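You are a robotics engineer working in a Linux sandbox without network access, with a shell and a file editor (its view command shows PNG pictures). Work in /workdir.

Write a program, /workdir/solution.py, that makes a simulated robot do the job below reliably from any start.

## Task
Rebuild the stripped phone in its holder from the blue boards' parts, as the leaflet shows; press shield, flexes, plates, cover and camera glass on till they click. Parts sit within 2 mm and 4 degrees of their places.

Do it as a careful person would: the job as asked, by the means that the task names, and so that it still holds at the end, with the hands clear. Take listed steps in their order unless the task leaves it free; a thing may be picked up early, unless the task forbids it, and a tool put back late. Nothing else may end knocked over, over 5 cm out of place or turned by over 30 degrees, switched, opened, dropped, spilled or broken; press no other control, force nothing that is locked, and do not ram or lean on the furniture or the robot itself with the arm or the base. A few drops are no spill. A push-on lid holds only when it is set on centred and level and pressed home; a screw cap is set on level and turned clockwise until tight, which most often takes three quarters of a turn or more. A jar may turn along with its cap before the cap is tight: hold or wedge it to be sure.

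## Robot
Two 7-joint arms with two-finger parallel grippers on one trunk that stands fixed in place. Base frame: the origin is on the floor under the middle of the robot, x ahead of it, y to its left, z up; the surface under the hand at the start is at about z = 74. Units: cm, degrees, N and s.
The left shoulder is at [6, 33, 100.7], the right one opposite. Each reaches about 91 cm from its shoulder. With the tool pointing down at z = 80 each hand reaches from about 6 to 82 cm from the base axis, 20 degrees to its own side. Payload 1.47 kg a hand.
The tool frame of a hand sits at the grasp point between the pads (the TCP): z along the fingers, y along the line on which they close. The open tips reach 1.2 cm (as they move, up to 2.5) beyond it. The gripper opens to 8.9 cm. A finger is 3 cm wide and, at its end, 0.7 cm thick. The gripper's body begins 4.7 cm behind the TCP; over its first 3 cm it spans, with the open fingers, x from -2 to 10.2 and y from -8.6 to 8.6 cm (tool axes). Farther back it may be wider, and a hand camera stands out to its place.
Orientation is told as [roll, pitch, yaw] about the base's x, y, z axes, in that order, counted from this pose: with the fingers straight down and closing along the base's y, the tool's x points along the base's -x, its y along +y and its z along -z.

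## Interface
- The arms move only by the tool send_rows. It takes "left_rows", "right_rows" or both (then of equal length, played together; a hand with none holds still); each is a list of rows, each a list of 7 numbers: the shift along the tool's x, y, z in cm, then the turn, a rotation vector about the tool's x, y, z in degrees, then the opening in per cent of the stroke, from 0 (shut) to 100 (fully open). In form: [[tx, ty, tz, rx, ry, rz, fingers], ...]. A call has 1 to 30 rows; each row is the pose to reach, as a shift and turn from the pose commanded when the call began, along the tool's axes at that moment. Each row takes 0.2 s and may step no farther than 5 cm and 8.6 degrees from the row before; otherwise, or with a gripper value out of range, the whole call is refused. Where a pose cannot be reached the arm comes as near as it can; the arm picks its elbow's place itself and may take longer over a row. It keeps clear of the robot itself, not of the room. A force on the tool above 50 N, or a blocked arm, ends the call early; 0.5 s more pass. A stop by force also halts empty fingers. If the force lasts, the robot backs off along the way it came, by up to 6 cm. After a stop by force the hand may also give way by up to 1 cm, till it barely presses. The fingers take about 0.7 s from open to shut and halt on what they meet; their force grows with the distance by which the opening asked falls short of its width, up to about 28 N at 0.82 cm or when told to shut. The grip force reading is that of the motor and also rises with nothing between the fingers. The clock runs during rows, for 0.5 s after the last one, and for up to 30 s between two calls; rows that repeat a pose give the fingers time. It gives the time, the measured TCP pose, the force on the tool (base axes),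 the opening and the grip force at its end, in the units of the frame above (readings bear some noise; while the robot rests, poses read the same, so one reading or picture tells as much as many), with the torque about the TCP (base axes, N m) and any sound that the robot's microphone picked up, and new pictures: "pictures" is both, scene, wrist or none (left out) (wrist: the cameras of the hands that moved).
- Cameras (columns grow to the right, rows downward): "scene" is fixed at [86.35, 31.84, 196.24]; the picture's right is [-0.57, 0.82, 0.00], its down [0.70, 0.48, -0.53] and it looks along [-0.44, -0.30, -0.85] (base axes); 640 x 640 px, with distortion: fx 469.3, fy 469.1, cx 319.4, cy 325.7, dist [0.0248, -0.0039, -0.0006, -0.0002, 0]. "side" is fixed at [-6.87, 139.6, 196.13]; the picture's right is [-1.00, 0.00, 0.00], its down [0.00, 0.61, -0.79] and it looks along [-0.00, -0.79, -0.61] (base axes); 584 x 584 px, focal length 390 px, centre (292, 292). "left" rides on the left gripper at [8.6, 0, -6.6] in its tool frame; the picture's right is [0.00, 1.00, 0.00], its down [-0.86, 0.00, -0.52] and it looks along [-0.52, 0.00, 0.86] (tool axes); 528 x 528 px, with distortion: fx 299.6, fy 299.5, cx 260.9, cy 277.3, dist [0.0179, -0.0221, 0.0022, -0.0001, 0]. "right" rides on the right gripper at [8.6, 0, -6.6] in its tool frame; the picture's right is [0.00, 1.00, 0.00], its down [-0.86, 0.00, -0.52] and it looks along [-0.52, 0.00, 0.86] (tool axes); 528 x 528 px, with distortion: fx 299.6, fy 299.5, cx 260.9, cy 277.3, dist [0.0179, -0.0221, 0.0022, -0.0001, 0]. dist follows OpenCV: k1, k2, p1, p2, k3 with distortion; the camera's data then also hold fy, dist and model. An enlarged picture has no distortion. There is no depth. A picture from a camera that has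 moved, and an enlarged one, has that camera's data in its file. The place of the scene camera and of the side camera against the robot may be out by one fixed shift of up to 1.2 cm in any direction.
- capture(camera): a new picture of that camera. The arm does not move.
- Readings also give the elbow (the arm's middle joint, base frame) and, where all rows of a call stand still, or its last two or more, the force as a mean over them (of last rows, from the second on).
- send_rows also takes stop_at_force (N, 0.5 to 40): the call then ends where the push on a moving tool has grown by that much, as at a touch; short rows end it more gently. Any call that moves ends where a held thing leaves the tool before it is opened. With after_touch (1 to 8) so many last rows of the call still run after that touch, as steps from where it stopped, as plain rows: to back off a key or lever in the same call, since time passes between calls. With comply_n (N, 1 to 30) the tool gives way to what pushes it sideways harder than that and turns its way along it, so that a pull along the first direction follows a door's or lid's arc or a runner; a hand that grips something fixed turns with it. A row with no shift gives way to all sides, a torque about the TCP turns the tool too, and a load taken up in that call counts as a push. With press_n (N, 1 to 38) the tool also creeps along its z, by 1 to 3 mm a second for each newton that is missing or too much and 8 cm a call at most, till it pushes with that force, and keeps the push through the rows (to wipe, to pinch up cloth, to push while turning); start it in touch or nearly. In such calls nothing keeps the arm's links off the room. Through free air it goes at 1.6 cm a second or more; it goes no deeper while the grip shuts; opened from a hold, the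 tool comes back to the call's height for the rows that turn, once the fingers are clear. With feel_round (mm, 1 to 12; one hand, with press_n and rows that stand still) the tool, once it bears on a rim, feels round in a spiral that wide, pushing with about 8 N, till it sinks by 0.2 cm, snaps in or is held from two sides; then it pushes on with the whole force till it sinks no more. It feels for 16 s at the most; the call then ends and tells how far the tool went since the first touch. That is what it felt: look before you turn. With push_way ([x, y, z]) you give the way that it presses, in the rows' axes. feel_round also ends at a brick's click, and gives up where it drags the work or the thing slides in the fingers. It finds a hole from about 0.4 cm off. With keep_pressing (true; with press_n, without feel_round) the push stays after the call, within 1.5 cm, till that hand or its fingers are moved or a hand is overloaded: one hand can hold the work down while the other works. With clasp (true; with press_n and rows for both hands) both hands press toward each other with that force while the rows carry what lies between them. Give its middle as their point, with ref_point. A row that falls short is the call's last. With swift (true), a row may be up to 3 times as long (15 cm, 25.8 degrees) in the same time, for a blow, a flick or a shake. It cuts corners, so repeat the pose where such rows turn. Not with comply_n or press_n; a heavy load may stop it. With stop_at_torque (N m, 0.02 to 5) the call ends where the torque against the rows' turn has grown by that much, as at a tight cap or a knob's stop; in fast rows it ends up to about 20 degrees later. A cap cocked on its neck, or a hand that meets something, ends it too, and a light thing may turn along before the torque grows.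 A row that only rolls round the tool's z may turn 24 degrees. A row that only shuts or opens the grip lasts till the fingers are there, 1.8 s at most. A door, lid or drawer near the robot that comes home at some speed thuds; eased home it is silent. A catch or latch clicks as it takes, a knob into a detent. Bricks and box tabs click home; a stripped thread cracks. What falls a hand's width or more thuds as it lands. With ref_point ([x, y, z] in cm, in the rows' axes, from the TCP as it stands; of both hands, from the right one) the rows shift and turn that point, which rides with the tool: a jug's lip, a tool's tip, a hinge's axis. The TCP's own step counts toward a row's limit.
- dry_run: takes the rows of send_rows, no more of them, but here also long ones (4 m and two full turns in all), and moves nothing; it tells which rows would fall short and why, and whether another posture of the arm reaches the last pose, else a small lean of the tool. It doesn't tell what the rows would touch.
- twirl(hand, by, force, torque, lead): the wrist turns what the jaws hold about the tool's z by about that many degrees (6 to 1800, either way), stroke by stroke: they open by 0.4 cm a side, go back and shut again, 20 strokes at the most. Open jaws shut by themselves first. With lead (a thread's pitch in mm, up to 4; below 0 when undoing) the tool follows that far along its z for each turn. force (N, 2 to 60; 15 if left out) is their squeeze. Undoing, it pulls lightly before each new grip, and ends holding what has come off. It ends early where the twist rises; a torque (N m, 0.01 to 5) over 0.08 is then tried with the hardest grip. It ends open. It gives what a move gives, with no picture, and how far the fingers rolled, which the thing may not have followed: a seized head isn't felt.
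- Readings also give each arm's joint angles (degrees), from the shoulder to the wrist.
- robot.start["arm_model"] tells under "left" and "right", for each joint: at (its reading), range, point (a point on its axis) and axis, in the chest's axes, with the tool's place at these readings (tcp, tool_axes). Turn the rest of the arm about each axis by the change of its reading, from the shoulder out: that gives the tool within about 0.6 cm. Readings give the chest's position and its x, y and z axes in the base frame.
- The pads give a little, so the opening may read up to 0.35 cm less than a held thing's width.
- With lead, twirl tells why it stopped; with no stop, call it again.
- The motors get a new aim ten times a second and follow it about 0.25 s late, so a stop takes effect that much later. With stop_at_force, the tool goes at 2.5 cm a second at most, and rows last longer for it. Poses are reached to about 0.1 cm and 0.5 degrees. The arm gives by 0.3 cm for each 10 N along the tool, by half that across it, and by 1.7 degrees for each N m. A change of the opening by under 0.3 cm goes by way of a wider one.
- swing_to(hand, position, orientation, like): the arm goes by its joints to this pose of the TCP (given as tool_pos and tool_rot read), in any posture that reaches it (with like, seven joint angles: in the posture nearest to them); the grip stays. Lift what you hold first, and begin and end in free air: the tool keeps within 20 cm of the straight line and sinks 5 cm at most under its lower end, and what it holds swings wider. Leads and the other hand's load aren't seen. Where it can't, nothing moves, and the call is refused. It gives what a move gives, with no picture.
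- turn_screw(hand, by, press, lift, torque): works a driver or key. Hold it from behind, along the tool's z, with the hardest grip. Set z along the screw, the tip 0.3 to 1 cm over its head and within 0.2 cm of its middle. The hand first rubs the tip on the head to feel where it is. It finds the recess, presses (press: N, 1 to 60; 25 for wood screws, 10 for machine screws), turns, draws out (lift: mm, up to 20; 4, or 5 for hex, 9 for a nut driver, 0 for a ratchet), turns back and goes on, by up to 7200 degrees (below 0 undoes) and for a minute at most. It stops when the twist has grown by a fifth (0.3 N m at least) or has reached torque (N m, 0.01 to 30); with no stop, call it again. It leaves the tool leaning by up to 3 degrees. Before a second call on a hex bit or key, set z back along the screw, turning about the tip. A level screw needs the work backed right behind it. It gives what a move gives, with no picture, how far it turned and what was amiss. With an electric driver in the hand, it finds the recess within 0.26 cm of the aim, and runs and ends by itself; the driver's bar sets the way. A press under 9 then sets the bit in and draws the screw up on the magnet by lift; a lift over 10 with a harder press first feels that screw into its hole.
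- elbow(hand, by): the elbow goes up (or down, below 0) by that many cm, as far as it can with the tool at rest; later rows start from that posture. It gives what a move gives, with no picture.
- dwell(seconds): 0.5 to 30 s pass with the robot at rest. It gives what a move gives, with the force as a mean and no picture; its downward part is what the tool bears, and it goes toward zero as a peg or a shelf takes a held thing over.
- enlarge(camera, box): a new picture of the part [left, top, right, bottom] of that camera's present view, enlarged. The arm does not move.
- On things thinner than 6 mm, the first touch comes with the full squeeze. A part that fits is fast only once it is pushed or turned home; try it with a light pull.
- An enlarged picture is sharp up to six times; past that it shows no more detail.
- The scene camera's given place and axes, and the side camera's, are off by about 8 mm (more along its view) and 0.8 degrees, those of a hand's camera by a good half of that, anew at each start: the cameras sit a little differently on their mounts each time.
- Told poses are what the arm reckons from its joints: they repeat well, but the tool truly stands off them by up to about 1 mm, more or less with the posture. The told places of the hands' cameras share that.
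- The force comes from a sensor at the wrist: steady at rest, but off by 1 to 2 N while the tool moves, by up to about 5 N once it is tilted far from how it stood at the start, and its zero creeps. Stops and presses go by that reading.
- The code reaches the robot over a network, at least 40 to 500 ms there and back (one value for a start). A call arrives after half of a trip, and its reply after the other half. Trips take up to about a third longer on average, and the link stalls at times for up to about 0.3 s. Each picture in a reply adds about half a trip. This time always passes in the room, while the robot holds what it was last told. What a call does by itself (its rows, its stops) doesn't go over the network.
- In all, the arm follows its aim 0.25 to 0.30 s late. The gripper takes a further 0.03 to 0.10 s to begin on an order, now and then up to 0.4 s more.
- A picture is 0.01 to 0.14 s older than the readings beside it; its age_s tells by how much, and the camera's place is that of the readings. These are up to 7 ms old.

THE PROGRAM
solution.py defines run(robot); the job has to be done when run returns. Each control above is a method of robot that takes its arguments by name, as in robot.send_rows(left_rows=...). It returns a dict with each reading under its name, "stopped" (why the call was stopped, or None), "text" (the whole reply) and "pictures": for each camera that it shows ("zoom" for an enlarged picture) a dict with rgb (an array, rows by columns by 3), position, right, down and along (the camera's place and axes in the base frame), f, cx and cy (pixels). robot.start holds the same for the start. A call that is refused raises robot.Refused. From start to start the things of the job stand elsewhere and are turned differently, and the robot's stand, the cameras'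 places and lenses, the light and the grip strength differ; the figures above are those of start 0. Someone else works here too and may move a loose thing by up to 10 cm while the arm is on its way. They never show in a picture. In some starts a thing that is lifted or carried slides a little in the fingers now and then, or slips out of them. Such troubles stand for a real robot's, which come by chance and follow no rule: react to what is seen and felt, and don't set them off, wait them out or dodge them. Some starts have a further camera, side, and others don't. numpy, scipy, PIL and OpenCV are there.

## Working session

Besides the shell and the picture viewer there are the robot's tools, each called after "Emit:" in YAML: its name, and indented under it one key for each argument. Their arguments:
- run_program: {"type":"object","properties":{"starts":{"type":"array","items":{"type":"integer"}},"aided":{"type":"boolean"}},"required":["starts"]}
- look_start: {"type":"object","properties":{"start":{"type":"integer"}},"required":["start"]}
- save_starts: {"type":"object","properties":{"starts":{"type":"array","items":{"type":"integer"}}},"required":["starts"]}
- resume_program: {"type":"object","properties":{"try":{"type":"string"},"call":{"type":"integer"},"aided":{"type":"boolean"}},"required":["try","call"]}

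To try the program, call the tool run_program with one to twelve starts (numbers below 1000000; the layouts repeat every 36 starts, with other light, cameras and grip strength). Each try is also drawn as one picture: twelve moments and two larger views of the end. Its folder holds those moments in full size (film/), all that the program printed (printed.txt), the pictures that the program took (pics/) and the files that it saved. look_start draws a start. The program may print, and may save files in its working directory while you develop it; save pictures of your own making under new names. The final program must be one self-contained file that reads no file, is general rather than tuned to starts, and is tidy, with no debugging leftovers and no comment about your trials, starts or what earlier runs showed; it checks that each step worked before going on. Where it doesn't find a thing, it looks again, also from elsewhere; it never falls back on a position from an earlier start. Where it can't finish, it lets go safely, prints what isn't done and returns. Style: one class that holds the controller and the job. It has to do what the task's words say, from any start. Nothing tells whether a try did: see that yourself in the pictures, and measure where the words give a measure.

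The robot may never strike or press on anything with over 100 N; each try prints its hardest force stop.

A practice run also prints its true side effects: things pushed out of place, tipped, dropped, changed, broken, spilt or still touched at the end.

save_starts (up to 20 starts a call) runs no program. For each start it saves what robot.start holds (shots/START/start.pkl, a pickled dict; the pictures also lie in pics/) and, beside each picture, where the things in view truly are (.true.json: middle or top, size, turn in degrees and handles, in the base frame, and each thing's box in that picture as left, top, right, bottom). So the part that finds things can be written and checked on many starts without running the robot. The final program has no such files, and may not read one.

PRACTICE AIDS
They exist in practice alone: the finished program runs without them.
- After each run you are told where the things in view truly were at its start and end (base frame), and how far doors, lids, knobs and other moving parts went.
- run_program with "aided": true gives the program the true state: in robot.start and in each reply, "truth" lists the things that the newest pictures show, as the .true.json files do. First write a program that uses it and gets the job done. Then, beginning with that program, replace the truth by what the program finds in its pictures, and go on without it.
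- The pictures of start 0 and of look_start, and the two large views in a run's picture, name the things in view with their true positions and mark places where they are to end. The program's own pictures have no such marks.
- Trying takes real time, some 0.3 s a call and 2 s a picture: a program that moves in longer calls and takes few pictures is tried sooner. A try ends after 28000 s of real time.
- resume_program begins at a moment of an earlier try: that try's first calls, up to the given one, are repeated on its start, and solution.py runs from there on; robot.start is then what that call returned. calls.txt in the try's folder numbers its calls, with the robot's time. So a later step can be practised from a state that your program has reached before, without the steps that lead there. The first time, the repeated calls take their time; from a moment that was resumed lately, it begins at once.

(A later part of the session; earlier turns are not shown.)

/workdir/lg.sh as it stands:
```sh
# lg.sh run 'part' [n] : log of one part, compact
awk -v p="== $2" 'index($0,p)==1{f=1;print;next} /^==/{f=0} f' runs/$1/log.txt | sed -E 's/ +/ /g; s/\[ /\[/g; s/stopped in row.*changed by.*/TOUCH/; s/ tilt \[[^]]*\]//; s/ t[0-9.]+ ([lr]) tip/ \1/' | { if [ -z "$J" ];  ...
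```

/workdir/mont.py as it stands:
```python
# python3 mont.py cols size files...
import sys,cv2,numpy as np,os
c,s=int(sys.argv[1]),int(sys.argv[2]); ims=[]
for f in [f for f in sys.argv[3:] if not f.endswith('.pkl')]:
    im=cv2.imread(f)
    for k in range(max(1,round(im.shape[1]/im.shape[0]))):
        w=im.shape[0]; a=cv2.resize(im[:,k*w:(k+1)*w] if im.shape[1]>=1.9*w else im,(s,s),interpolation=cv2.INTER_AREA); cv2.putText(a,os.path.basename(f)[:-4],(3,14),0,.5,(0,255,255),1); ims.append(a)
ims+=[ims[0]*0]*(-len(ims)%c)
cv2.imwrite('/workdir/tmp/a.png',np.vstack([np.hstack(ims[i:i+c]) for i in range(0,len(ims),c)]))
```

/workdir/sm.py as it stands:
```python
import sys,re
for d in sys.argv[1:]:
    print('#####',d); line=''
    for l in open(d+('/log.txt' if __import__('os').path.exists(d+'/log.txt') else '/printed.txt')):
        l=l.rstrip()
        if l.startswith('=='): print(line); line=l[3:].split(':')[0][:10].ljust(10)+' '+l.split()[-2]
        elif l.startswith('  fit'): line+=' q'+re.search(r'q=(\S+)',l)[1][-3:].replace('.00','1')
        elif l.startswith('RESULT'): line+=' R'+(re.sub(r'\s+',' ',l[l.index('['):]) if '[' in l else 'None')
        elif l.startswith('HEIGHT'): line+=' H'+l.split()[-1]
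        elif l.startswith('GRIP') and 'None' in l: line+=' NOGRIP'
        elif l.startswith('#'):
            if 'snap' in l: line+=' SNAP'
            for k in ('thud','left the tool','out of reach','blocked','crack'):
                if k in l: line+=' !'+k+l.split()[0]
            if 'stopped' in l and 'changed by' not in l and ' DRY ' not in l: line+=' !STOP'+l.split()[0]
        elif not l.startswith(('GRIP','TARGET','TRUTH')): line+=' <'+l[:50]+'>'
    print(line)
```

```bash
cd /workdir; r=runs/030_start77; python3 mont.py 3 600 $r/f063*.jpg $r/f064*.jpg $r/f065*.jpg $r/seek286.jpg $r/f069*.jpg; ls $r/pics | sed -n 55,80p; python3 sm.py runs/030_*
```

```text
145_zoom.json
145_zoom.png
148_zoom.json
148_zoom.png
149_zoom.json
149_zoom.png
159_zoom.json
159_zoom.png
168_zoom.json
168_zoom.png
169_zoom.json
169_zoom.png
173_zoom.json
173_zoom.png
174_zoom.json
174_zoom.png
184_zoom.json
184_zoom.png
193_zoom.json
193_zoom.png
194_zoom.json
194_zoom.png
197_zoom.json
197_zoom.png
198_zoom.json
198_zoom.png
##### runs/030_start100
 q1 q.96 q.98 q1 q.94 q.98 q.99 q1
main board 39 q.98 q.96 q.99 q.98 q.99 R[ 0.003 0.014 -0.015] H-0.024
dock board 61 q.97 q.82 q.97 q.95 q.92 R[ 0.007 -0.013 -0.527] H-0.019
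front came 84 q1 q1 q.97 q.94 q1 R[-0.004 -0.013 0.519] H0.002
ear speake 108 <REFUSED swing_to it found no way there; nothing mo> q1 q.90 q.97 q.96 q.94 R[ 0.016 0.01 -0.009] H-0.001
wide camer 129 q1 q1 q.98 q.97 q.98 R[ 0.012 0.007 -1.071] H-0.009
main camer 149 q1 q1 q.95 q.95 q.96 R[0.036 0.018 2.132] H0.037
coin motor 171 q1 q.97 q.99 q.96 q1 R[0.026 0. 0. ] H0.037
headphone  195 q1 q.90 q.96 q.97 q.64 q.75 q.64 q.69 q.49 R[ 0.019 -0.028 -0.028] H0.007
speaker bo 217 q.97 q.93 q1 q.94 q1 R[ 0.009 -0.03 0.467] H-0.022
battery    239 q.89 q.84 q.93 q.88 q.84 R[ 0.057 0.047 -0.17 ] H-0.025
chip shiel 261 q1 q1 q.98 q.94 q1 R[ 0.002 -0.01 -0.054] SNAP H0.041
charging c 285 q1 q.90 q.99 q.88 q.97 R[-0.018 0.021 0.311] H0.025
battery fl 308 q1 q.99 q.97 q.91 q1 R[0.044 0.001 0.042] SNAP H0.042
long flex  331 q1 q.93 q.96 q.95 q.98 R[0.043 0.057 0.138] H-0.051 H0.05 SNAP
dock plate 360 q.92 q.74 q.99 q.95 q.76 q.79 q.31 R[0.039 0.006 0.444] SNAP H0.005
board plat 384 q.99 q.97 q.94 q.91 q.95 R[-0.029 -0.061 1.331] SNAP H0.043
charging c 407 q1 q.93 q.97 R[-0.027 -0.008 0.437] H0.021
back cover 419 q.98 q.97 q.89 q.77 q.94 R[ 0.026 -0.019 -0.41 ] H0.113 SNAP
camera gla 442 q.93 q.93 q.82 q.93 q.90 R[ 0.019 0.02 -0.145] SNAP H0.079 <The phone is rebuilt.>
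end        468
##### runs/030_start102
 q1 q.95 q.97 q.92 q.85 q1 q.99 q.99
main board 39 q.97 q.99 q.98 q.96 q.99 R[ 0.011 -0.042 -0.095] H0.013
dock board 61 q.99 q.86 q.99 q.99 q.96 R[-0.016 -0.001 -0.006] H0.002
front came 84 q1 q1 q.99 q.96 q1 R[-0.004 -0.037 -0.263] H0.045
ear speake 107 q1 q1 q.95 q.96 q.92 R[-0.015 0.002 -0.046] H0.039
wide camer 129 q1 q1 q.93 q.97 q1 R[ 0.014 -0.003 0.05 ] H0.002
main camer 151 q1 q1 q.96 q.96 q.85 R[0.017 0.032 0.099] H0.043
coin motor 173 q1 q1 q.92 q.96 q1 R[ 0.038 -0.004 0. ] H0.033
headphone  196 q.95 q.95 q.95 q.97 q.78 q.78 q.72 q.70 q.72 R[ 0.014 -0.029 0.221] H-0.012
speaker bo 218 q.99 q.99 q.99 q.94 q1 R[ 0.028 0.005 -0.056] H0.027
battery    240 q.91 q.94 q.96 q.93 q.84 R[ 0.037 0.061 -0.128] H-0.01
chip shiel 262 q1 q1 q.95 q.99 q1 R[0.099 0.049 1.46 ] SNAP H0.044
charging c 286 q1 q.81 q1 q.98 q1 R[-0.031 0.05 0.289] H0.005
battery fl 309 q1 q.96 q.98 q.94 q1 R[ 0.019 0.05 -1.1 ] SNAP H0.016
long flex  332 q1 q.95 q.98 q.99 q1 R[ 0.057 -0.042 -1.238] <SLIDE long flex> H0.056 q.97 q1 R[ 0.053 -0.027 0.352] H-0.001 SNAP H-0.003
dock plate 369 q.91 q.87 q.94 q.95 q.87 R[ 0.008 -0. 0.93 ] SNAP H0.038
board plat 393 !out of reach#394 q.99 q.98 q.98 q.94 q.98 R[ 0.014 -0.042 0.43 ] SNAP H0.006
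charging c 416 q1 q.99 q1 R[0.097 0.019 0.932] <SLIDE charging coil> H-0.051 q.98 q1 R[-0.01 0.003 1.042] H0.052
back cover 436 q.95 q.90 q.88 q.94 q.97 q1 R[-0.051 -0.002 0.173] H0.101 SNAP
camera gla 466 q.89 q.94 q.85 q.94 q.92 R[ 0.029 -0.053 0.86 ] SNAP H0.048 <The phone is rebuilt.>
end        492
##### runs/030_start110
 q1 q.85 q.95 q.93 q.95 q.98 q.98 q.98
main board 39 q.98 q.91 q.96 q.98 q.98 R[0.02 0.025 0.061] H0.033
dock board 61 q.99 q.97 q.97 q.95 q.86 R[-0.004 -0.006 -0.156] H0.004
front came 84 q1 q.69 q.96 q.95 q.98 R[-0.004 -0.011 0.204] H0.024
ear speake 107 q1 q.98 q.94 q.94 q.67 q.81 q.67 q.75 q.62 R[ 0.015 -0.032 -0.423] H0.034
wide camer 129 q1 q1 q.95 q.95 q1 R[-0.019 -0.009 0.158] H0.042
main camer 151 q1 q1 q.95 q.92 q1 R[-0.009 0.135 -0.026] <SLIDE main camera> H0.127 q.96 q.98 R[ 0.013 -0.015 0.06 ] H0.064
coin motor 181 q1 q1 q.97 q.97 q.97 R[-0.026 0.018 0. ] H0.032
headphone  204 q1 q.88 q.96 q.91 q.73 q.73 q.69 q.81 q.63 R[0.028 0.014 0.24 ] H0.014
speaker bo 226 q1 q.91 q.96 q.89 q1 R[-0.002 0.019 0.316] H0.004
battery    248 q.90 q.84 q.98 q.88 q.91 R[ 0.025 0.009 -0.067] H0.018
chip shiel 270 q1 q1 q.89 q.92 q1 R[ 0.014 -0.004 0.186] SNAP H0.075
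charging c 294 q.93 q.78 q.94 q.87 q.88 R[0.001 0.004 0.35 ] H0.054
battery fl 317 q1 q.99 q.98 q.99 q.98 R[-0.02 -0.01 0.166] SNAP H0.054
long flex  340 q1 q.92 q.96 q.95 q.93 R[-0.008 0.007 0.153] H0.036 SNAP H0.091
dock plate 369 q.90 q.84 q.98 q.94 q.86 R[-0.008 -0.029 1.947] H0.006 SNAP
board plat 393 q.98 q.81 q.89 q.96 q.98 R[ 0.002 -0.059 0.597] SNAP H0.036
charging c 417 q.57 q.76 q.47 q.49 q.53 q.88 q.99 q.50 q.86 q.57 q.44 q.30 R[0.65 0.259 3.938] q.85 H0.034 q.87 <CHOICE charging coil usual room -0.29 strain 0 par> NOGRIP q.89 H0.01 q.87 q.97 q.54 q.87 q.57 q.58 q.40 R[0.541 0.297 2.278] <SLIDE charging coil> H0.041 q.88 q.89 R[ 0.06 -0.033 2.332] H0.05
back cover 467 q.98 q.96 q.90 q.93 q.99 R[ 0.094 -0.003 -0.008] H0.096 SNAP
camera gla 490 q.80 q.76 q.84 q.88 q.79 q.80 q.43 q.57 q.55 R[-0.016 0.016 0.095] SNAP H0.077 <The phone is rebuilt.>
end        516
##### runs/030_start76
 q.93 q.95 q.99 q1 q.91 q.97 q.99 q1
main board 39 q.99 q.79 q.98 q.97 q.98 R[-0.008 0.007 -0.059] H0.053
dock board 61 q.91 q.91 q.97 q.96 q.88 R[-0.077 -0.009 -0.741] <SLIDE dock board> H-0.015 q.93 q.83 R[ 0.037 0.003 -0.942] H0.009
front came 92 q1 q1 q.94 q.92 q1 R[ 0.024 0.004 -0.572] H0.05
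ear speake 115 q1 q.94 q.94 q.92 q.98 R[-0.006 0.027 -0.455] H0.065
wide camer 137 q1 q1 q.96 q.96 q1 R[ 0.03 0.027 -0.113] H0.056
main camer 159 q1 q1 q.96 q.92 q.98 R[ 0.004 0.041 -0.731] H0.047
coin motor 181 q1 q1 q.92 q.96 q1 R[0.011 0.039 0. ] H-0.002
headphone  204 q1 q.82 q.94 q.97 q.86 R[ 0.006 -0.013 -0.876] H0.0
speaker bo 226 q1 q.97 q.98 q.91 q.96 R[0. 0.06 0.452] H0.015
battery    248 q.92 q.92 q.95 q.87 q.91 R[ 0.073 0.041 -0.049] <SLIDE battery> H-0.013 q.80 q.88 R[ 0.018 -0.056 0.032] H0.001
chip shiel 278 q1 q.81 q.99 q.97 q1 R[-0.016 -0.014 -6.175] q1 <CHOICE chip shield usual room -0.23 strain 0 part > q.69 q.97 q.97 q1 R[ 0.054 -0.024 -3.78 ] q1 <CHOICE chip shield usual room -0.23 strain 0 part > !left the tool#321 !STOP#321 NOGRIP q1 q.98 q1 R[ 0.114 -0.039 -5.854] q1 <CHOICE chip shield (-90, [0.0, 0.0, -0.08], 0) roo> q1 q1 q1 H0.021 q1 <CHOICE chip shield usual room 0.09 strain 0 part [> q1 q.95 q.98 q1 R[-0. 0.001 -0.078] SNAP H0.029
charging c 373 q.99 q.97 q.99 q.98 q1 R[ 0.005 0.025 -0.24 ] H-0.019
battery fl 396 q1 q.90 q.99 q.97 q1 R[ 0.008 0.007 -0.253] SNAP H-0.003
long flex  419 q1 q.89 q.96 q.93 q.93 R[0.018 0.019 0.137] H-0.02 SNAP H-0.006
dock plate 448 q.91 q.83 q.96 q.95 q.77 q.80 q.48 q.29 R[ 0.021 -0.01 0.433] SNAP H0.034
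board plat 472 q.99 q.98 q.97 q.97 q.96 R[-0.007 -0.069 0.235] SNAP H0.048
charging c 495 q1 q.96 q1 R[ 0.104 -0.005 0.146] <SLIDE charging coil> H0.024 q.92 q1 R[-0.028 -0.022 0.216] H0.005
back cover 515 q1 q.91 q.86 q.77 q1 R[0.065 0.019 0.03 ] H0.099 SNAP
camera gla 538 q.83 q.90 q.92 q.94 q.91 R[-0.011 0.001 0.136] SNAP H0.059 <The phone is rebuilt.>
end        564
##### runs/030_start77
 q.87 q.97 q.99 q.87 q.87 q.97 q.99 q1
main board 39 q.99 q.80 q.98 q.96 q.98 R[ 0.003 -0. 0.203] H0.072
dock board 61 q.99 q.85 q.99 q.96 q.83 R[ 0.028 0.021 -0.101] H-0.027
front came 84 q1 q.90 q.99 q.96 q1 R[ 0.016 0.009 -0.656] H0.094
ear speake 107 q1 q.98 q.97 q.94 q.97 R[ 0.022 -0.008 -0.221] H0.09
wide camer 129 q1 q1 q.98 q.94 q1 R[ 0.044 -0. 0.005] H0.052
main camer 151 q1 q1 q.97 q.95 q1 R[-0.015 0.022 -0.559] H0.078
coin motor 173 q1 q.97 q.93 q.95 q1 R[-0.029 -0.008 0. ] H0.004
headphone  196 q1 q.93 q.95 q.92 q.75 q.75 q.72 q.63 q.64 R[0.025 0.036 0.139] H-0.025
speaker bo 218 q.97 q.98 q.98 q.92 q.99 R[-0.035 0.019 0.363] H-0.035
battery    240 q.95 q.91 q.98 q.88 q.90 R[ 0.014 0.045 -0.174] H0.001
chip shiel 262 q1 NOGRIP q.64 q.64 q.54 q.16 <SEEK chip shield [62.407 23.293 75.257] (8, 60) [(> q.67 q.86 q.64 q.62 q.83 q.58 q.64 q.64 q.44 q.62 q.50 q.50 q.54 q.59 q.55 <SEEK chip shield [62.407 23.293 75.257] (12, 180) > q.80 H0.09 q.48 q.91 q.58 q.73 q.64 q.80 H0.106 q.73 q.79 q.66 q.55 q.44 <CHOICE chip shield (180, [0.0, 0.0, -0.08], 0) roo> q.58 q.81 q.67 q.28 q.77 NOGRIP q.82 H0.24 q.79 q.79 q.89 q.62 q.75 q.65 q.70 q.61 q.77 q.67 <SEEK chip shield [71.33  24.101 75.287] (8, 60) [(> q.89 H0.272 q.48 q.88 q.47 q.69 q.50 q.77 q.80 q.67 q.81 q.44 H0.06 q.70 q.79 q.89 q.65 q.73 q.76 q.67 q.73 q.42 q1 H0.208 q.54 q.69 q.59 q.67 q.35 <CHOICE chip shield (90, [0.0, 0.0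, -0.08], 0) room> q.53 q.72 q.56 q.56 q.39 q.60 <SEEK chip shield [58.435  8.505 74.107] (8, 60) [(> q.56 q.69 q.88 q.62 q.25 q.58 q.75 q.67 q.59 q.25 q.61 q.58 q.41 q.22 q.56 q.39 q.66 q.60 q.52 q.44 <REFUSED swing_to it found no way there; nothing mo> <SEEK chip shield [58.435  8.505 74.107] (12, 180) > q.83 q.78 q.83 q1 q.71 q.56 q.71 q.77 q.69 q.79 q.50 H-0.145 q.66 q.77 q1 q.69 q.57 q.76 q.73 q.93 q.79 q.52 <CHOICE chip shield (-90, [0.5, 0.0, -0.08], 0) roo> q.72 q.83 q.69 q.67 q.62 NOGRIP q.81 H0.047 q.74 q.74 q.94 q.83 q.55 q.77 q.85 q.73 q.44 q.43 <CHOICE chip shield (-90, [0.0, 0.0, -0.08], 0) roo> q.61 q.81 q.72 q.64 q.71 NOGRIP q.85 H0.187 q.80 <CHOICE chip shield (-90, [0.0, 0.0, -0.08], 40) ro> q.72 q.78 q.78 q.64 q.67 NOGRIP q.69 q.53 q.93 q.48 q1 q.62 q.79 q1 q.54 q.62 HNone <SEEK chip shield [69.293  3.648 75.942] (8, 60) [(> q.87 H-0.123 q.80 <CHOICE chip shield (-90, [0.5, 0.0, -0.08], 20) ro> q.61 q.67 q.59 q.75 q.82 NOGRIP <SEEK chip shield [72.941  3.899 75.732] (8, 60) [(> q.82 HNone q.63 q.67 q.58 q.69 q.42 q.66 q.64 q.74 q.67 q.55 q.67 q.62 q.71 q.69 q.47 <SEEK chip shield [72.941  3.899 75.732] (12, 180) > q.85 H-0.13 q.83 <CHOICE chip shield (180, [0.0, 0.33, -0.08], 0) ro> q.81 NOGRIP q.80 H-0.01 q.74 q.67 q.75 q.80 q.92 q.77 q.66 q.86 q.70 q1 <CHOICE chip shield (180, [-0.0, -0.66, -0.08], 0) > q.92 NOGRIP q.85 H0.01 q.77 q.79 q.80 q1 q.47 q.63 q.64 q.86 q.78 q.64 <CHOICE chip shield (180, [0.0, 0.0, -0.08], 20) ro> q.78 q.78 q.78 q.81 q.95 NOGRIP q.56 q.72 q.87 q.55 q.56 q.69 q.77 q.80 q.74 q1 HNone <SEEK chip shield [69.648  2.763 76.182] (8, 60) [(> q.82 HNone q.72 q.64 q.73 q.65 q.46 q.66 q.64 q.62 q.66 q.47 <SEEK chip shield [69.648  2.763 76.182] (12, 180) > q.31 q.90 q.36 q.32 q.75 q.96 HNone q.83 q.57 q.82 q.83 q.77 q.30 q.45 q.84 q.14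 q.38 q1 <SEEK chip shield [65.337 26.66  74.457] (14, 180) > q.52 q.89 q.52 q.59 q.64 q.83 q.64 q1 q.51 q.54 q.82 q.71 H-0.225 q.86 <CHOICE chip shield usual room -0.2 strain 0 part [> q.83 NOGRIP <SEEK chip shield [68.725 28.548 75.296] (8, 60) [(> q.81 H-0.082 q.83 <CHOICE chip shield (90, [0.0, 0.0, -0.08], 0) room> q.83 NOGRIP <Stopped: the chip shield does not go home> <Not fitted: chip shield, charging coil, battery fl>
end        803
##### runs/030_start79
 q.93 q.98 q.99 q.99 q.89 q.98 q.99 q1
main board 39 q.96 q.84 q.99 q.95 q.99 R[-0.001 -0.008 -0.045] H0.015
dock board 61 q.99 q.92 q.98 q.94 q.91 R[-0.017 0.011 -0.044] H0.004
front came 84 q1 q.96 q.99 q.95 q1 R[ 0.018 -0.023 0.168] H0.037
ear speake 107 q1 q.95 q.96 q.95 q.92 R[-0.018 -0.02 0.027] H0.067
wide camer 129 q1 q1 q.97 q.94 q.98 R[0.021 0.044 0.012] H0.04
main camer 152 q1 q1 q.97 q.96 q.96 R[0.024 0.005 0.67 ] H0.084
coin motor 174 q.97 q1 q.92 q.92 q1 R[-0.022 -0.008 0. ] H0.044
headphone  197 q.88 q.97 q.95 q.93 q.83 R[ 0.017 0.029 -0.874] H0.039
speaker bo 219 q1 q.91 q.98 q.92 q1 R[0.016 0.005 0.356] H0.014
battery    241 q.87 q.87 q.98 q.96 q.94 R[0.02 0.016 0.075] H0.017
chip shiel 263 q1 q1 q.98 q.97 q1 R[-0.006 -0.008 -0.444] SNAP H0.009
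charging c 287 q.99 q.68 q.99 q.88 q.97 R[-0.011 0.041 0.214] H0.039
battery fl 310 q1 q.94 q.99 q.99 q1 R[0.002 0.027 2.259] SNAP H0.036
long flex  333 q1 q.95 q.97 q.96 q.92 R[-0.044 0.027 0.068] H0.028 SNAP H0.019
dock plate 362 q.91 q.85 q.92 q1 q.85 R[-0.003 0.038 0.224] SNAP H0.004
board plat 386 q.95 q.97 q.98 q.95 q.97 R[-0.03 -0.047 1.097] SNAP H0.022
charging c 409 q1 q.91 q1 R[0.238 0.057 1.394] <SLIDE charging coil> H0.037 q.93 q.94 R[ 0.018 -0.007 1.305] H0.017
back cover 429 q.80 q.87 q.95 q.86 q.99 R[0.011 0.024 0.258] H0.112 SNAP
camera gla 452 q.92 q.86 q.93 q.89 q.84 R[-0.024 -0.045 0.256] SNAP H0.076 <The phone is rebuilt.>
end        478
##### runs/030_start81
 q.97 q.96 q.96 q1 q.93 q.95 q.99 q1
main board 39 q.97 q.99 q.98 q.95 q.99 R[-0.013 -0.004 -0.407] H0.056
dock board 61 q.97 q.79 q.96 q.95 q.82 R[-0.079 0.004 -0.25 ] <SLIDE dock board> H0.019 q.94 q.86 R[0.031 0.025 0.239] H0.036
front came 92 q1 q1 q.97 q.92 q1 R[ 0.004 0.011 -0.589] H0.064
ear speake 115 q1 q.96 q.97 q.93 q.95 R[-0.014 -0.001 -0.087] H0.069
wide camer 137 q1 q1 q.94 q.95 q1 R[ 0.019 -0.008 -0.08 ] H0.051
main camer 159 q1 q1 q.95 q.96 q1 R[ 0.017 0.037 -0.119] H0.065
coin motor 181 q1 q.94 q.96 q.94 q1 R[0.043 0.042 0. ] H0.021
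headphone  205 q1 q.88 q.93 q.97 q.77 q.73 q.60 q.73 q.42 R[ 0.003 0.056 -1.332] H0.033
speaker bo 227 q1 q.95 q.98 q.92 q.95 R[-0.009 -0.01 0.296] H0.043
battery    249 q.90 q.88 q.98 q.89 q.89 R[ 0.047 0.08 -0.412] <SLIDE battery> H0.036 q.83 q.88 R[-0.015 -0.08 -0.077] H0.024
chip shiel 279 q1 q1 q.98 q.92 q1 R[-0.058 -0.012 -1.71 ] SNAP H0.073
charging c 304 q.96 q.92 q.95 q.91 q.97 R[-0.014 0.068 -0.068] H0.042
battery fl 327 q1 q1 q.98 q.94 q1 R[-0.016 -0.013 1.306] SNAP H0.018
long flex  350 q1 q.84 q.97 q.94 q.91 R[0.015 0.049 0.146] H0.045 SNAP H0.047
dock plate 379 q.91 q.83 q.96 q.97 q.90 R[-0.012 0.009 3.194] SNAP H0.005
board plat 403 q.99 q.96 q1 q.96 q.95 R[-0.018 -0.052 -0.06 ] SNAP H0.062
charging c 426 q1 q.96 q1 R[ 0.01 0.041 -0.246] H0.058
back cover 438 q1 q.94 q.88 q.86 q1 R[0.037 0.001 0.058] H0.141 SNAP
camera gla 461 q.81 q.90 q.91 q.97 q.93 R[-0.008 -0.018 0.624] SNAP H0.161 <The phone is rebuilt.>
end        487
##### runs/030_start84
 q.93 q.94 q.97 q.97 q.94 q.99 q.99 q.98
main board 39 q.99 q.94 q.96 q.99 q.99 R[-0.005 0.009 0.02 ] H0.015
dock board 61 q1 q.95 q.99 q.97 q.89 R[-0.021 -0.003 -0.464] H-0.025
front came 84 q1 q.94 q.97 q.94 q1 R[ 0.025 -0.005 0.418] H0.026
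ear speake 107 q1 q.85 q.99 q.97 q1 R[-0.008 -0.014 -0.62 ] H0.026
wide camer 129 q1 q1 q.99 q.97 q1 R[-0.022 0.033 0.029] H0.023
main camer 151 q1 q1 q.98 q.97 q1 R[ 0.03 -0.003 -0.158] H0.036
coin motor 173 q1 q1 q.97 q.96 q1 R[-0.005 -0.008 0. ] H-0.012
headphone  196 q1 q.90 q.97 q.97 q.69 q.67 q.67 q.78 q.44 R[ 0.386 -1.431 0.698] q.58 q1 q.89 q.73 q.44 q.95 H-0.024 q.72 q.81 q.70 q.57 q.66 <CHOICE headphone jack usual room -0.13 strain 0 pa> q1 q.99 q.99 q.78 q.78 q.71 q.74 q.48 R[-0.014 0.007 -0.577] H0.001
speaker bo 244 q1 q.99 q.98 q.89 q1 R[-0.012 -0.016 0.101] H-0.009
battery    266 q.95 q.84 q.99 q.87 q.92 R[ 0.041 0.006 -0.319] H-0.017
chip shiel 288 q1 q1 q.93 q.95 q1 R[ 0.019 -0.094 0.079] SNAP H0.032
charging c 313 q1 q.78 q1 q.95 q1 R[ 0.007 -0.002 0.005] H-0.015
battery fl 336 q1 q.83 q.98 q.99 q1 R[-0.019 -0.034 -0.162] SNAP H0.037
long flex  359 q1 q1 q.99 q.97 q.92 R[-0.027 0.001 0.219] H-0.003 SNAP H0.011
dock plate 388 q.92 q.83 q.96 q.98 q.89 R[-0.059 0.007 2.081] H0.148 SNAP
board plat 412 q.99 q.96 q.99 q.94 q.96 R[-0.036 -0.045 0.077] SNAP H0.014
charging c 435 q1 q.98 q1 R[0.021 0.027 0.065] H0.009
back cover 447 q1 q.79 q.93 q.96 q.98 R[ 0. 0.043 -0.175] H0.08 SNAP
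camera gla 470 q.85 q.92 q.76 q.94 q.92 R[ 0. -0.032 0.238] SNAP H0.114 <The phone is rebuilt.>
end        496
##### runs/030_start85
 q.91 q.96 q.98 q1 q.87 q.96 q.97 q.99
main board 39 q.99 q.87 q.99 q.98 q.99 R[-0.002 -0.007 0.062] H0.041
dock board 61 q.97 q.93 q.93 q.91 q.94 R[-0.006 -0.004 0.109] H0.009
front came 84 q1 q1 q.99 q.96 q1 R[-0.025 -0.004 0.04 ] H0.035
ear speake 107 q1 q.75 q.96 q.96 q.92 R[-0.013 -0.016 0.031] H0.07
wide camer 129 q1 q1 q.97 q.98 q1 R[-0.015 0.015 -0.019] H0.032
main camer 151 q1 q1 q.98 q.95 q.90 R[ 0.035 0.043 -1.687] H0.062
coin motor 173 q1 q1 q.91 q.96 q1 R[0.042 0.028 0. ] H0.043
headphone  196 q.88 q.97 q.94 q.92 q.88 R[-0.009 0.023 0.255] H-0.002
speaker bo 218 q1 q.88 q.98 q.92 q.99 R[0.003 0.007 0.224] H-0.008
battery    240 q.93 q.93 q.95 q.93 q.92 R[ 0.015 0.063 -0.175] H-0.026
chip shiel 262 q1 q1 q.94 q.97 q1 R[-0.004 -0.008 -0.263] SNAP H0.079
charging c 287 q.95 q.80 q.93 q.87 q.97 R[-0.026 -0.004 0.147] H0.009
battery fl 310 q1 q1 q.99 SNAP q.98 q1 R[0.006 0.026 0.028] H0.04
long flex  333 q1 q.91 q.96 q.93 q.98 R[-0.042 0.04 0.49 ] H-0.011 H0.099 SNAP
dock plate 362 q.91 q.80 q.98 q.98 q.91 R[0.013 0.011 1.693] SNAP H0.052
board plat 386 q.99 q.92 q.99 q.96 q.97 R[-0.02 -0.095 1.553] <SLIDE board plate> SNAP H0.077 q.97 q.95 R[-0.007 -0.061 1.336] H0.047
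charging c 417 q1 q.89 q1 R[ 0.017 -0.074 0.293] H0.032
back cover 429 q.95 q.90 q.94 q.89 q1 R[-0.076 -0.052 -0.156] H0.105 SNAP
camera gla 452 q.88 q.89 q.91 q.97 q.88 R[ 0.049 -0.022 0.698] SNAP H0.092 <The phone is rebuilt.>
end        478
##### runs/030_start87
 q.97 q.97 q.99 q.95 q.94 q.97 q.98 q1
main board 39 q.95 q.96 q.97 q.98 q.99 R[-0.011 0.029 0.002] H0.033
dock board 61 q.95 q.92 q.99 q.95 q.85 R[ 0.038 -0.017 -0.282] H-0.017
front came 84 q1 q.94 q.99 q.97 q1 R[-0.018 -0.009 0.067] H0.05
ear speake 107 q1 q.93 q.97 q.96 q.91 R[-0.001 -0.008 -0.113] H0.035
wide camer 129 q1 NOGRIP q.98 H0.013 q.92 <CHOICE wide camera usual room 1.16 strain 0 part [> q.97 q.99 q.96 q1 R[ 0.024 0.002 -0.002] H0.037
main camer 166 q1 q1 q.98 q.96 q1 R[-0.002 0.04 -0.58 ] H0.036
coin motor 188 q1 q1 q.90 q.96 q1 R[0.01 0.003 0. ] H0.042
headphone  211 q1 q1 q.90 q.88 q.88 R[-0.017 -0.016 -1.358] H0.009
speaker bo 233 q1 q.96 q.98 q.89 q1 R[-0.001 0.021 0.715] H0.006
battery    255 q.93 q.87 q.95 q.88 q.85 R[-0.017 -0.062 0.004] H-0.006
chip shiel 277 q1 q1 q.96 q.98 q1 R[ 0.025 -0.051 0.044] SNAP H0.039
charging c 301 q.94 q.90 q.99 q.88 q.93 R[-0.013 0.037 -0.226] H-0.004
battery fl 324 q1 q1 q.98 q.95 q.99 R[ 0.01 0.013 -0.208] SNAP H0.028
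long flex  347 q1 q1 q.94 q.93 q.97 R[0.04 0.043 0.157] H0.01 SNAP H0.008
dock plate 376 q.92 q.92 q.87 q.96 q.99 q.84 R[ 0.032 -0.017 1.007] SNAP H0.019
board plat 407 q.99 q.97 q.99 q.96 q.97 R[-0.004 -0.043 1.016] SNAP H0.046
charging c 430 q1 q.93 q1 R[-0.015 -0.017 -0.196] H0.011
back cover 442 q.94 q.89 q.87 q.77 q1 R[-0.041 0.011 -0.187] H0.119 SNAP
camera gla 465 q.80 q.81 q.98 q.97 q.87 R[0.014 0.025 0.323] SNAP H0.073 <The phone is rebuilt.>
end        491
##### runs/030_start89
 q1 q.97 q.98 q1 q.93 q.98 q.99 q.99
main board 39 q.98 q.91 q.97 q.94 q.95 R[ 0.02 -0.024 -0.192] H0.037
dock board 61 q.91 q.91 q.99 q.96 q.87 R[ 0.037 0.024 -0.105] H-0.03
front came 84 q1 q1 q.98 q.95 q1 R[ 0.007 -0.02 0.139] H0.036
ear speake 107 q1 q.88 q.94 q.94 q.92 R[-0.014 -0.015 -0.339] H0.05
wide camer 129 q1 q1 q.96 q.95 q1 R[-0.007 -0.004 -0.019] H0.026
main camer 151 q1 q.97 q.95 q.94 q1 R[-0.001 -0.094 0.506] <SLIDE main camera> H0.143 q.96 q1 R[-0.013 -0.104 0.329] <SLIDE main camera> H0.122 q.96 q1 R[-0.023 -0.099 0.225] <SLIDE main camera> H0.12 q.95 q1 R[-0.025 -0.105 0.197] <SLIDE main camera> H0.158 q1 H0.137 q.90 <CHOICE main camera usual room -0.09 strain 0 part > q.92 q.97 q.92 q.98 R[-0.069 -0.044 -5.79 ] <SLIDE main camera> H0.15 q.94 q.94 R[-0.002 -0.135 -3.841] <SLIDE main camera> H0.11 q.95 q.92 R[-0.01 -0.167 -3.841] <SLIDE main camera> H0.12 q.93 q.90 R[-0.02 -0.173 -3.75 ] <SLIDE main camera> H0.118 q1 H0.138 q1 <CHOICE main camera usual room 0.13 strain 0 part [> q.97 q.97 q.95 q1 R[ 0.01 -0.062 4.284] <SLIDE main camera> H0.099 q.95 q.92 R[ 0.005 -0.067 1.925] <SLIDE main camera> H0.157 q.95 q1 R[ 0.008 -0.074 3.15 ] <SLIDE main camera> H0.151 q.95 q.92 R[ 0.001 -0.064 1.651] H0.146
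coin motor 303 q1 q1 q.96 q.98 q1 R[0.012 0.005 0. ] H0.017
headphone  326 q1 q.88 q.99 q.92 q.89 R[-0.03 -0.014 -0.82 ] H-0.015
speaker bo 348 q1 q.97 q.98 q.91 q1 R[ 0.008 -0.022 0.379] H-0.014
battery    370 q.94 q.84 q.93 q.87 q.82 R[0.03 0.043 0.04 ] H-0.015
chip shiel 392 q1 !left the tool#402 !STOP#402 NOGRIP q1 H-0.038 q1 <CHOICE chip shield usual room 0.68 strain 0 part [> q1 q.95 q.96 q1 R[ 0.042 0.006 -0.11 ] SNAP H0.035
charging c 431 q1 q.95 q1 q.93 q.98 R[0.094 0.055 0.196] <SLIDE charging coil> H-0.008 q.98 q1 R[-0.034 -0.058 0.236] H0.014
battery fl 462 q1 q.99 q.98 q.97 q1 R[0.011 0.017 2.507] SNAP H0.021
long flex  485 q1 q.95 q.95 q.94 q.88 R[0.064 0.061 0.314] H-0.003 SNAP H-0.003
dock plate 514 q.91 q.81 q.90 q.95 q.83 R[ 0.001 0.035 -0.182] SNAP H0.037
board plat 538 q.99 q.89 q.94 q.95 q.96 R[-0.038 -0.054 0.78 ] SNAP H0.068
charging c 561 q1 q.97 q.99 R[ 0.264 -0.073 1.7 ] <SLIDE charging coil> H0.014 q.92 q1 R[ 0.015 -0.046 1.809] H0.008
back cover 581 q.99 q.99 q.90 q.92 q1 R[-0.032 0.057 0.058] H0.109 SNAP
camera gla 604 q.80 q.83 q.80 q.93 q.93 R[ 0.046 -0.052 1. ] SNAP H0.082 <The phone is rebuilt.>
end        630
##### runs/030_start92
 q.55 q1 q.96 q.90 q1 q.89 q.95 q.98 q.98
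main board 42 q.94 q.89 q.99 q.98 q.99 R[ 0.015 0.017 -0.22 ] H0.013
dock board 64 q.93 q.99 q.97 q.97 q.84 R[-0.005 -0.006 0.162] H-0.002
front came 87 q1 q.94 q.97 q.91 q1 R[-0.007 -0.012 0.215] H0.048
ear speake 110 q1 q.88 q.98 q.93 q.81 R[-0.016 -0.038 0.063] H0.022
wide camer 132 q1 q1 q.96 q.96 q.94 R[ 0.006 -0.004 2.53 ] H0.031
main camer 152 q1 q1 q.97 q.93 q.92 R[-0.021 -0.056 -0.025] H0.026
coin motor 174 q1 q1 q.96 q.99 q.95 R[0.024 0.019 0. ] H0.009
headphone  197 q1 q.82 q.95 q.86 q.83 R[-0.009 0.032 0.514] H0.006
speaker bo 219 q1 q.94 q.95 q.90 q.94 R[-0.012 0.005 0.044] H-0.019
battery    241 q.93 q.85 q.96 q.89 q.85 R[0.036 0.03 0.217] H0.007
chip shiel 264 q1 q1 q.98 q.94 q1 R[-0.026 0.046 0.364] SNAP H0.082
charging c 288 q.94 q.74 q.98 q.89 q.92 R[0.008 0.021 0.281] H0.018
battery fl 311 q1 q.97 q.98 q.97 q.95 R[-0.009 0.029 -0.151] SNAP H0.045
long flex  334 q1 q.91 q.95 q.93 q.86 R[0.012 0.018 0.18 ] H0.042 H0.053 SNAP
dock plate 364 q.92 q.92 q.99 q.98 q.85 R[ 0. -0.032 0.231] SNAP H0.001
board plat 388 q.99 q.94 q.92 q.97 q.97 R[-0.01 -0.044 0.05 ] SNAP H0.045
charging c 411 q.88 q.87 q.86 R[0.391 0.028 1.716] <SLIDE charging coil> H0.023 q.87 q.91 R[-0.026 -0.04 1.843] H0.032
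back cover 431 q.98 q.95 q.89 q.90 q.95 R[-0.071 0.025 0.285] H0.135 SNAP
camera gla 455 q.80 q.88 q.87 q.95 q.79 q.80 q.45 q.43 q.40 R[0.081 0.003 0.341] SNAP H0.115 <The phone is rebuilt.>
end        481
```

View /workdir/tmp/a.png

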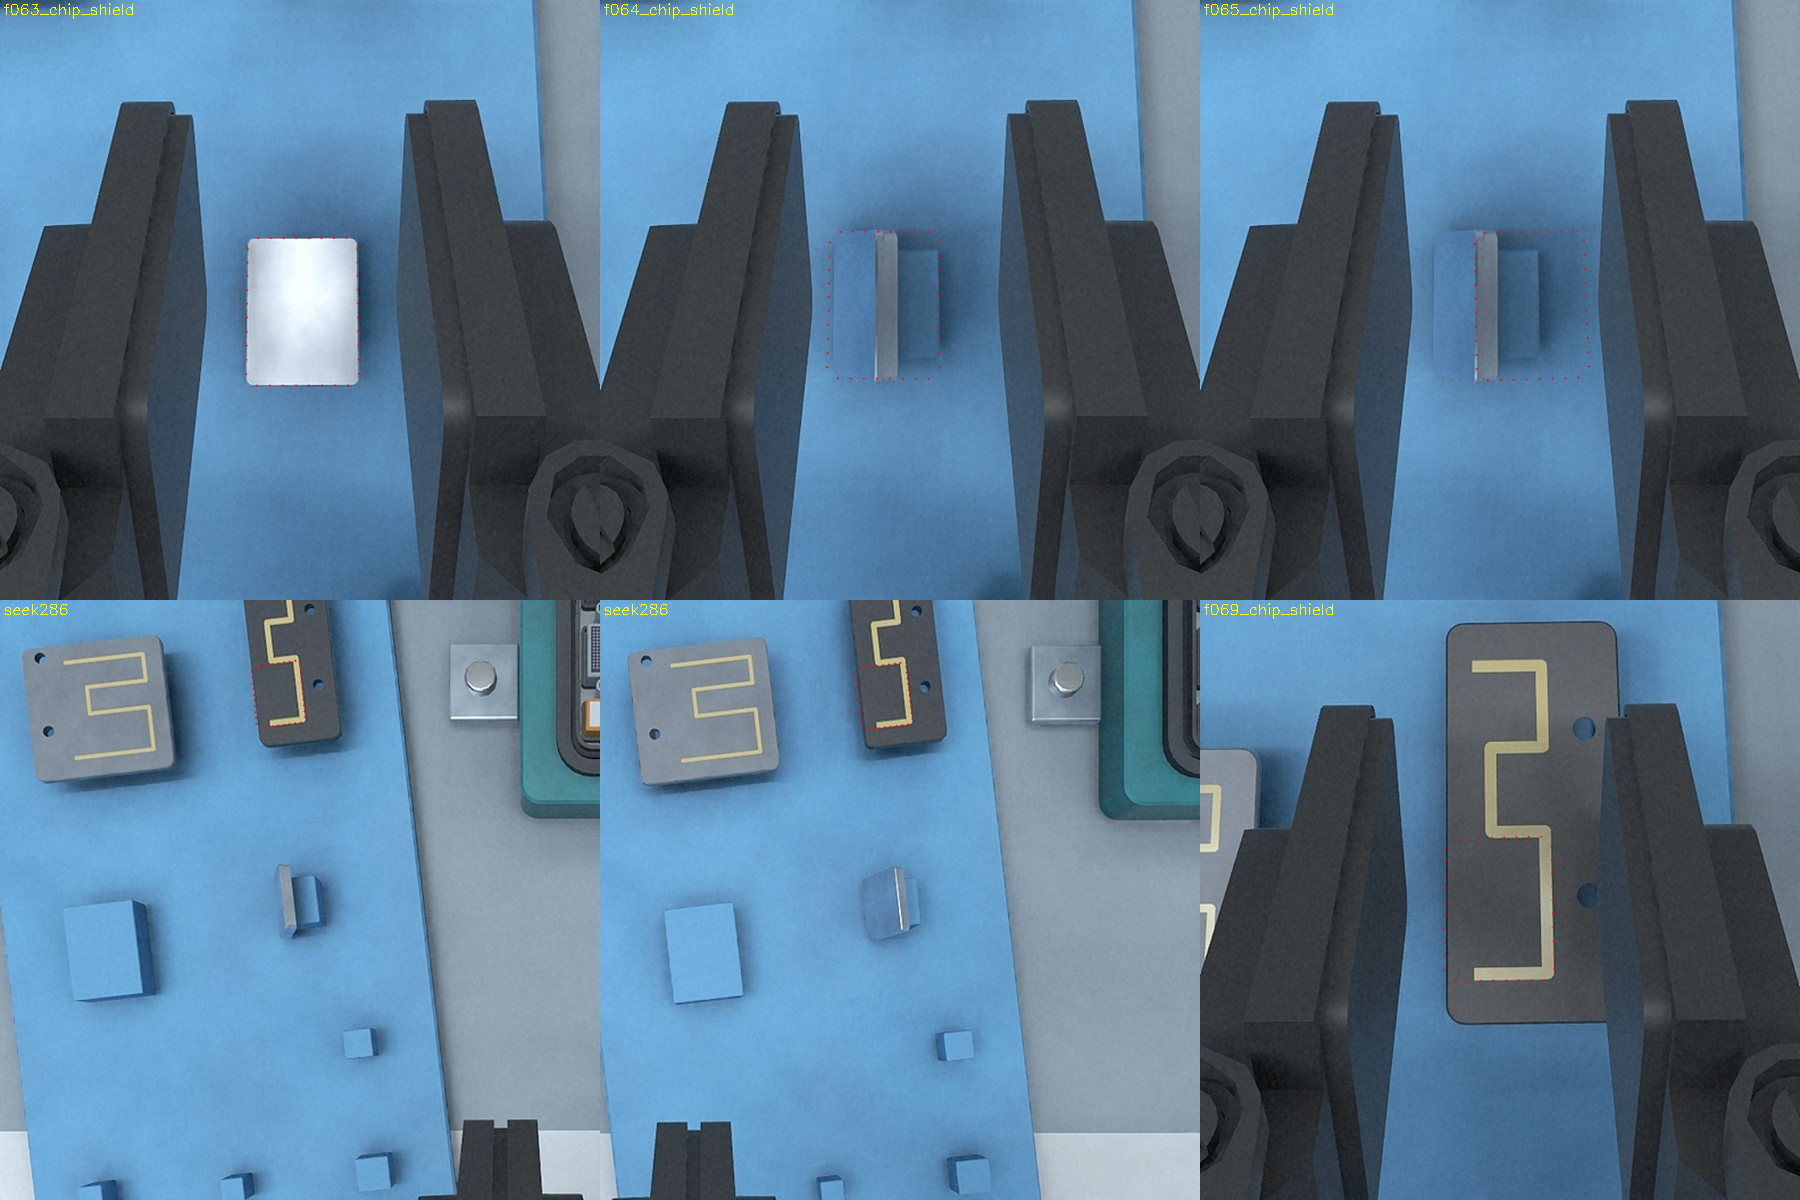

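```bash
cd /workdir; ./lg.sh 030_start76 'chip shield' | head -75; echo; ./lg.sh 030_start89 'chip shield' | head -20
```

```text
== chip shield: state 278 t=381.8
#279 r [74.068 2.644 84.945] yaw -89.9 gap 0.0 22.3N F [0.4, -0.8, -0.8] 
#280 r [54.004 -30.001 90.029] yaw -90.0 gap 0.0 21.9N F [0.1, -0.6, -0.4] 
#281 l [68.332 20.984 84.196] yaw -92.0 gap 0.0 22.8N F [-0.1, 0.4, 0.3] 
#282 l [68.291 20.896 76.887] yaw -91.9 gap 2.2 0.1N F [-0.1, 0.3, 0.5] 
#283 l [68.291 20.876 76.917] yaw -91.9 gap 2.2 0.2N F [-0.1, 0.2, 0.4] 
 fit f063_chip_shield q=1.00 d=[0.053 -0.115 0. 0. 0. -0.004] at [68.031 20.884 75.317] -92.04
#285 DRY {'stopped': None, 'text': 'every row is in reach'}
#286 l [68.171 20.832 76.267] yaw -92.0 gap 2.2 0.0N F [0.0, 0.0, 0.4] 
#287 l [68.196 20.812 75.218] yaw -92.0 gap 2.2 0.0N F [-0.1, 0.2, 0.5] 
#288 l [68.183 20.826 75.206] yaw -91.9 gap 1.53 8.8N F [-0.2, 0.2, 0.5] 
#289 l [68.193 20.841 77.106] yaw -92.1 gap 1.53 8.4N F [-0.1, 0.1, 0.3] 
GRIP chip shield [0.052 0.153 -0.11 ]
#290 l [73.903 7.797 77.056] yaw -90.0 gap 1.53 8.5N F [0.0, 0.1, 0.5] 
#291 l [73.883 7.762 77.016] yaw -90.0 gap 1.53 7.8N F [-0.2, 0.3, 0.4] 
 fit f064_chip_shield q=0.81 d=[0. -0.004 0. 0. 0. -0.048] at [73.896 7.763 77.047] -90.09
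 fit f065_chip_shield q=0.99 d=[-0.028 0.009 0.014 0.005 0.026 -0.023] at [74.518 3.507 75.717] -90.00
TARGET [73.891 7.866 76.162]
#294 l [73.918 7.846 76.177] yaw -90.1 gap 1.53 8.1N F [0.0, -0.2, 1.2] 
#295 l [73.805 7.833 77.55 ] yaw -90.0 gap 3.44 0.0N F [-0.2, 0.2, 0.3] 
 fit f066_chip_shield q=0.97 d=[-0.044 0.005 0.03 0.01 0.004 -0.004] at [74.514 3.523 75.733] -89.98
 fit f067_chip_shield q=1.00 d=[-0.016 -0.014 -0.003 -0. -0. -6.175] at [73.704 7.898 76.12 ] -96.21
RESULT chip shield [-0.016 -0.014 -6.175]
#298 l [73.903 7.856 77.585] yaw -96.2 gap 2.11 0.0N F [-0.3, 0.2, 0.3] 
#299 l [73.883 7.836 77.565] yaw -96.2 gap 2.11 0.0N F [-0.2, 0.1, 0.3] 
 fit f068_chip_shield q=1.00 d=[-0.003 0.007 0. 0. 0. 0.101] at [73.712 7.9 75.988] -96.11
CHOICE chip shield usual room -0.23 strain 0 part [73.71 7.9 75.99] -96 0
#301 DRY {'stopped': None, 'text': 'every row is in reach'}
#302 l [73.893 7.786 76.945] yaw -96.2 gap 2.11 0.1N F [-0.1, 0.2, 0.6] 
#303 l [73.833 7.829 76.185] yaw -96.3 gap 2.11 0.1N F [-0.2, 0.2, 1.6] TOUCH
#304 l [73.902 7.936 76.206] yaw -95.8 gap 1.36 5.1N F [-0.1, 0.5, 0.9] 
#305 l [73.902 7.936 77.416] yaw -95.8 gap 1.36 4.7N F [-0.2, 0.3, 0.4] 
GRIP chip shield [-0.056 0.187 0.217]
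#306 l [73.916 7.874 77.326] yaw -89.6 gap 1.36 4.6N F [-0.3, 0.0, 0.3] 
#307 l [73.936 7.881 77.356] yaw -89.6 gap 1.36 5.4N F [-0.5, -0.1, -0.2] 
 fit f069_chip_shield q=0.69 d=[0. -0.081 0. 0. -0. 0.037] at [73.839 7.879 77.058] -89.55
 fit f070_chip_shield q=0.97 d=[0.002 0.011 0.009 0.001 0.012 -0. ] at [74.52 3.477 75.712] -89.98
TARGET [74.002 7.835 76.215]
#310 l [74.021 7.818 76.267] yaw -90.1 gap 1.36 5.4N F [-0.4, 0.3, 0.2] 
#311 l [73.962 7.845 77.527] yaw -90.1 gap 3.4 0.2N F [-0.2, 0.0, 0.2] 
 fit f071_chip_shield q=0.97 d=[-0.034 0.004 0.033 0.012 -0.009 0.026] at [74.513 3.513 75.735] -89.95
 fit f072_chip_shield q=1.00 d=[0.054 -0.024 -0.004 0. -0. -3.78 ] at [73.691 7.818 76.121] -93.79
RESULT chip shield [0.054 -0.024 -3.78 ]
#314 l [73.825 7.799 77.578] yaw -93.9 gap 2.2 0.1N F [-0.2, 0.2, 0.3] 
#315 l [73.825 7.799 77.578] yaw -93.9 gap 2.2 0.0N F [-0.3, 0.1, 0.3] 
 fit f073_chip_shield q=1.00 d=[0.012 -0.011 0. 0. 0. 0.013] at [73.679 7.806 75.988] -93.78
CHOICE chip shield usual room -0.23 strain 0 part [73.68 7.81 75.99] -94 0
#317 DRY {'stopped': None, 'text': 'every row is in reach'}
#318 l [73.845 7.78 76.938] yaw -93.8 gap 2.2 0.0N F [-0.4, 0.2, 0.1] 
#319 l [73.876 7.823 76.169] yaw -93.8 gap 2.2 0.1N F [-0.2, 0.0, 1.5] TOUCH
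#320 l [73.781 7.804 76.23 ] yaw -93.7 gap 1.16 0.6N F [-0.2, 1.1, 0.9] 
#321 l [73.82 7.6 76.93] yaw -93.8 gap 1.12 0.1N F [-0.5, 0.3, 0.4] stopped in row 3 (left hand): the held thing left the tool; the commanded p
GRIP chip shield None
#322 l [73.862 7.824 77.529] yaw -93.7 gap 2.11 0.1N F [-0.5, 0.2, 0.4] 
#323 l [73.861 7.82 77.529] yaw -93.8 gap 2.11 0.0N F [-0.4, 0.1, 0.4] 
 fit f074_chip_shield q=1.00 d=[0.064 0.004 0. 0. 0. -1.95 ] at [73.678 7.742 75.988] -95.73
 fit f075_chip_shield q=0.98 d=[-0.018 0.012 0.01 0.009 0.003 0.002] at [74.521 3.497 75.712] -89.97
 fit f076_chip_shield q=1.00 d=[0.114 -0.039 0.002 0. -0. -5.854] at [73.686 7.741 76.105] -95.89
RESULT chip shield [0.114 -0.039 -5.854]
#327 l [73.914 7.725 77.597] yaw -96.0 gap 2.11 0.0N F [-0.4, 0.2, 0.3] 
#328 l [73.899 7.726 77.566] yaw -96.0 gap 2.11 0.0N F [-0.4, 0.1, 0.3] 
 fit f077_chip_shield q=1.00 d=[-0.033 -0.002 0. 0. 0. 0.118] at [73.688 7.774 75.978] -95.77
CHOICE chip shield (-90, [0.0, 0.0, -0.08], 0) room -0.02 strain 0 part [73.69 7.77 75.98] -96 0
#330 l [73.799 7.756 84.956] yaw -96.0 gap 2.11 0.0N F [-0.5, -0.1, 0.2] 
#331 l [73.652 7.731 84.236] yaw 174.3 gap 2.11 0.0N F [-0.2, -0.2, 0.6] 
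#332 l [73.64 7.728 77.523] yaw 174.3 gap 2.52 0.1N F [-0.2, 0.0, 0.2] 
#333 l [73.65 7.748 77.553] yaw 174.3 gap 2.52 0.1N F [-0.3, -0.1, 0.7] 
 fit f078_chip_shield q=1.00 d=[-0.023 0.02 0. 0. 0. -0.033] at [73.711 7.795 75.978] -95.80
#335 l [73.71 7.838 76.883] yaw 174.3 gap 2.52 0.1N F [-0.2, 0.0, 0.5] 
#336 l [73.72 7.798 75.903] yaw 174.3 gap 2.52 0.2N F [-0.1, -0.1, 0.5] 
#337 l [73.729 7.799 75.905] yaw 174.3 gap 1.88 8.5N F [-0.1, 0.0, 0.6] 
#338 l [73.68 7.809 77.115] yaw 174.4 gap 1.88 8.5N F [-0.1, 0.0, 0.3] 
GRIP chip shield [-0.006 0.018 -0.073]
#339 l [63.514 3.551 77.733] yaw -179.9 gap 1.88 9.0N F [0.0, 0.1, 0.6] 
#340 l [63.509 3.521 77.723] yaw 180.0 gap 1.88 8.8N F [-0.1, 0.0, 0.4] 

== chip shield: state 392 t=542.6
#393 r [74.128 2.635 84.945] yaw -89.8 gap 0.0 23.0N F [-0.2, -1.5, -0.7] 
#394 r [53.974 -30.066 89.999] yaw -90.0 gap 0.0 22.5N F [0.1, -0.8, -0.4] 
#395 l [69.517 19.944 84.257] yaw -88.2 gap 0.0 22.1N F [0.5, 0.2, 0.5] 
#396 l [69.516 19.863 77.106] yaw -88.2 gap 2.21 0.1N F [0.4, 0.0, 0.0] 
#397 l [69.501 19.935 76.99 ] yaw -88.2 gap 2.21 0.1N F [0.7, 0.7, 0.1] 
 fit f089_chip_shield q=1.00 d=[0.008 -0.024 0. 0. 0. -0.123] at [69.294 19.957 75.346] -88.41
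#399 DRY {'stopped': None, 'text': 'every row is in reach'}
#400 l [69.491 19.912 76.28 ] yaw -88.2 gap 2.21 0.1N F [0.5, 0.1, 0.4] 
#401 l [69.481 19.906 75.3 ] yaw -88.1 gap 2.21 0.1N F [0.6, 0.3, 0.3] 
#402 l [69.462 19.892 75.399] yaw -88.2 gap 1.44 0.3N F [0.5, 0.3, 0.2] stopped in row 2 (left hand): the held thing left the tool; the commanded p
#403 l [69.457 19.895 77.094] yaw -88.2 gap 1.15 0.0N F [0.4, 0.2, 0.1] 
GRIP chip shield None
#404 l [69.472 19.896 76.989] yaw -88.1 gap 2.16 0.0N F [0.5, 0.4, 0.4] 
#405 l [69.472 19.896 76.989] yaw -88.1 gap 2.16 0.1N F [0.6, 0.5, 0.2] 
 fit f090_chip_shield q=1.00 d=[-0.091 -0.005 0. 0. 0. 1.045] at [69.286 20.048 75.346] -87.37
#407 l [69.257 20.043 76.467] yaw -87.4 gap 0.0 23.1N F [0.6, 0.5, 0.2] 
#408 l [69.267 20.039 76.487] yaw -87.5 gap 0.0 22.9N F [0.5, 0.5, 0.3] 
#409 l [69.317 20.029 75.427] yaw -87.5 gap 0.0 22.2N F [0.7, 0.3, 0.8] TOUCH
HEIGHT chip shield -0.038
```

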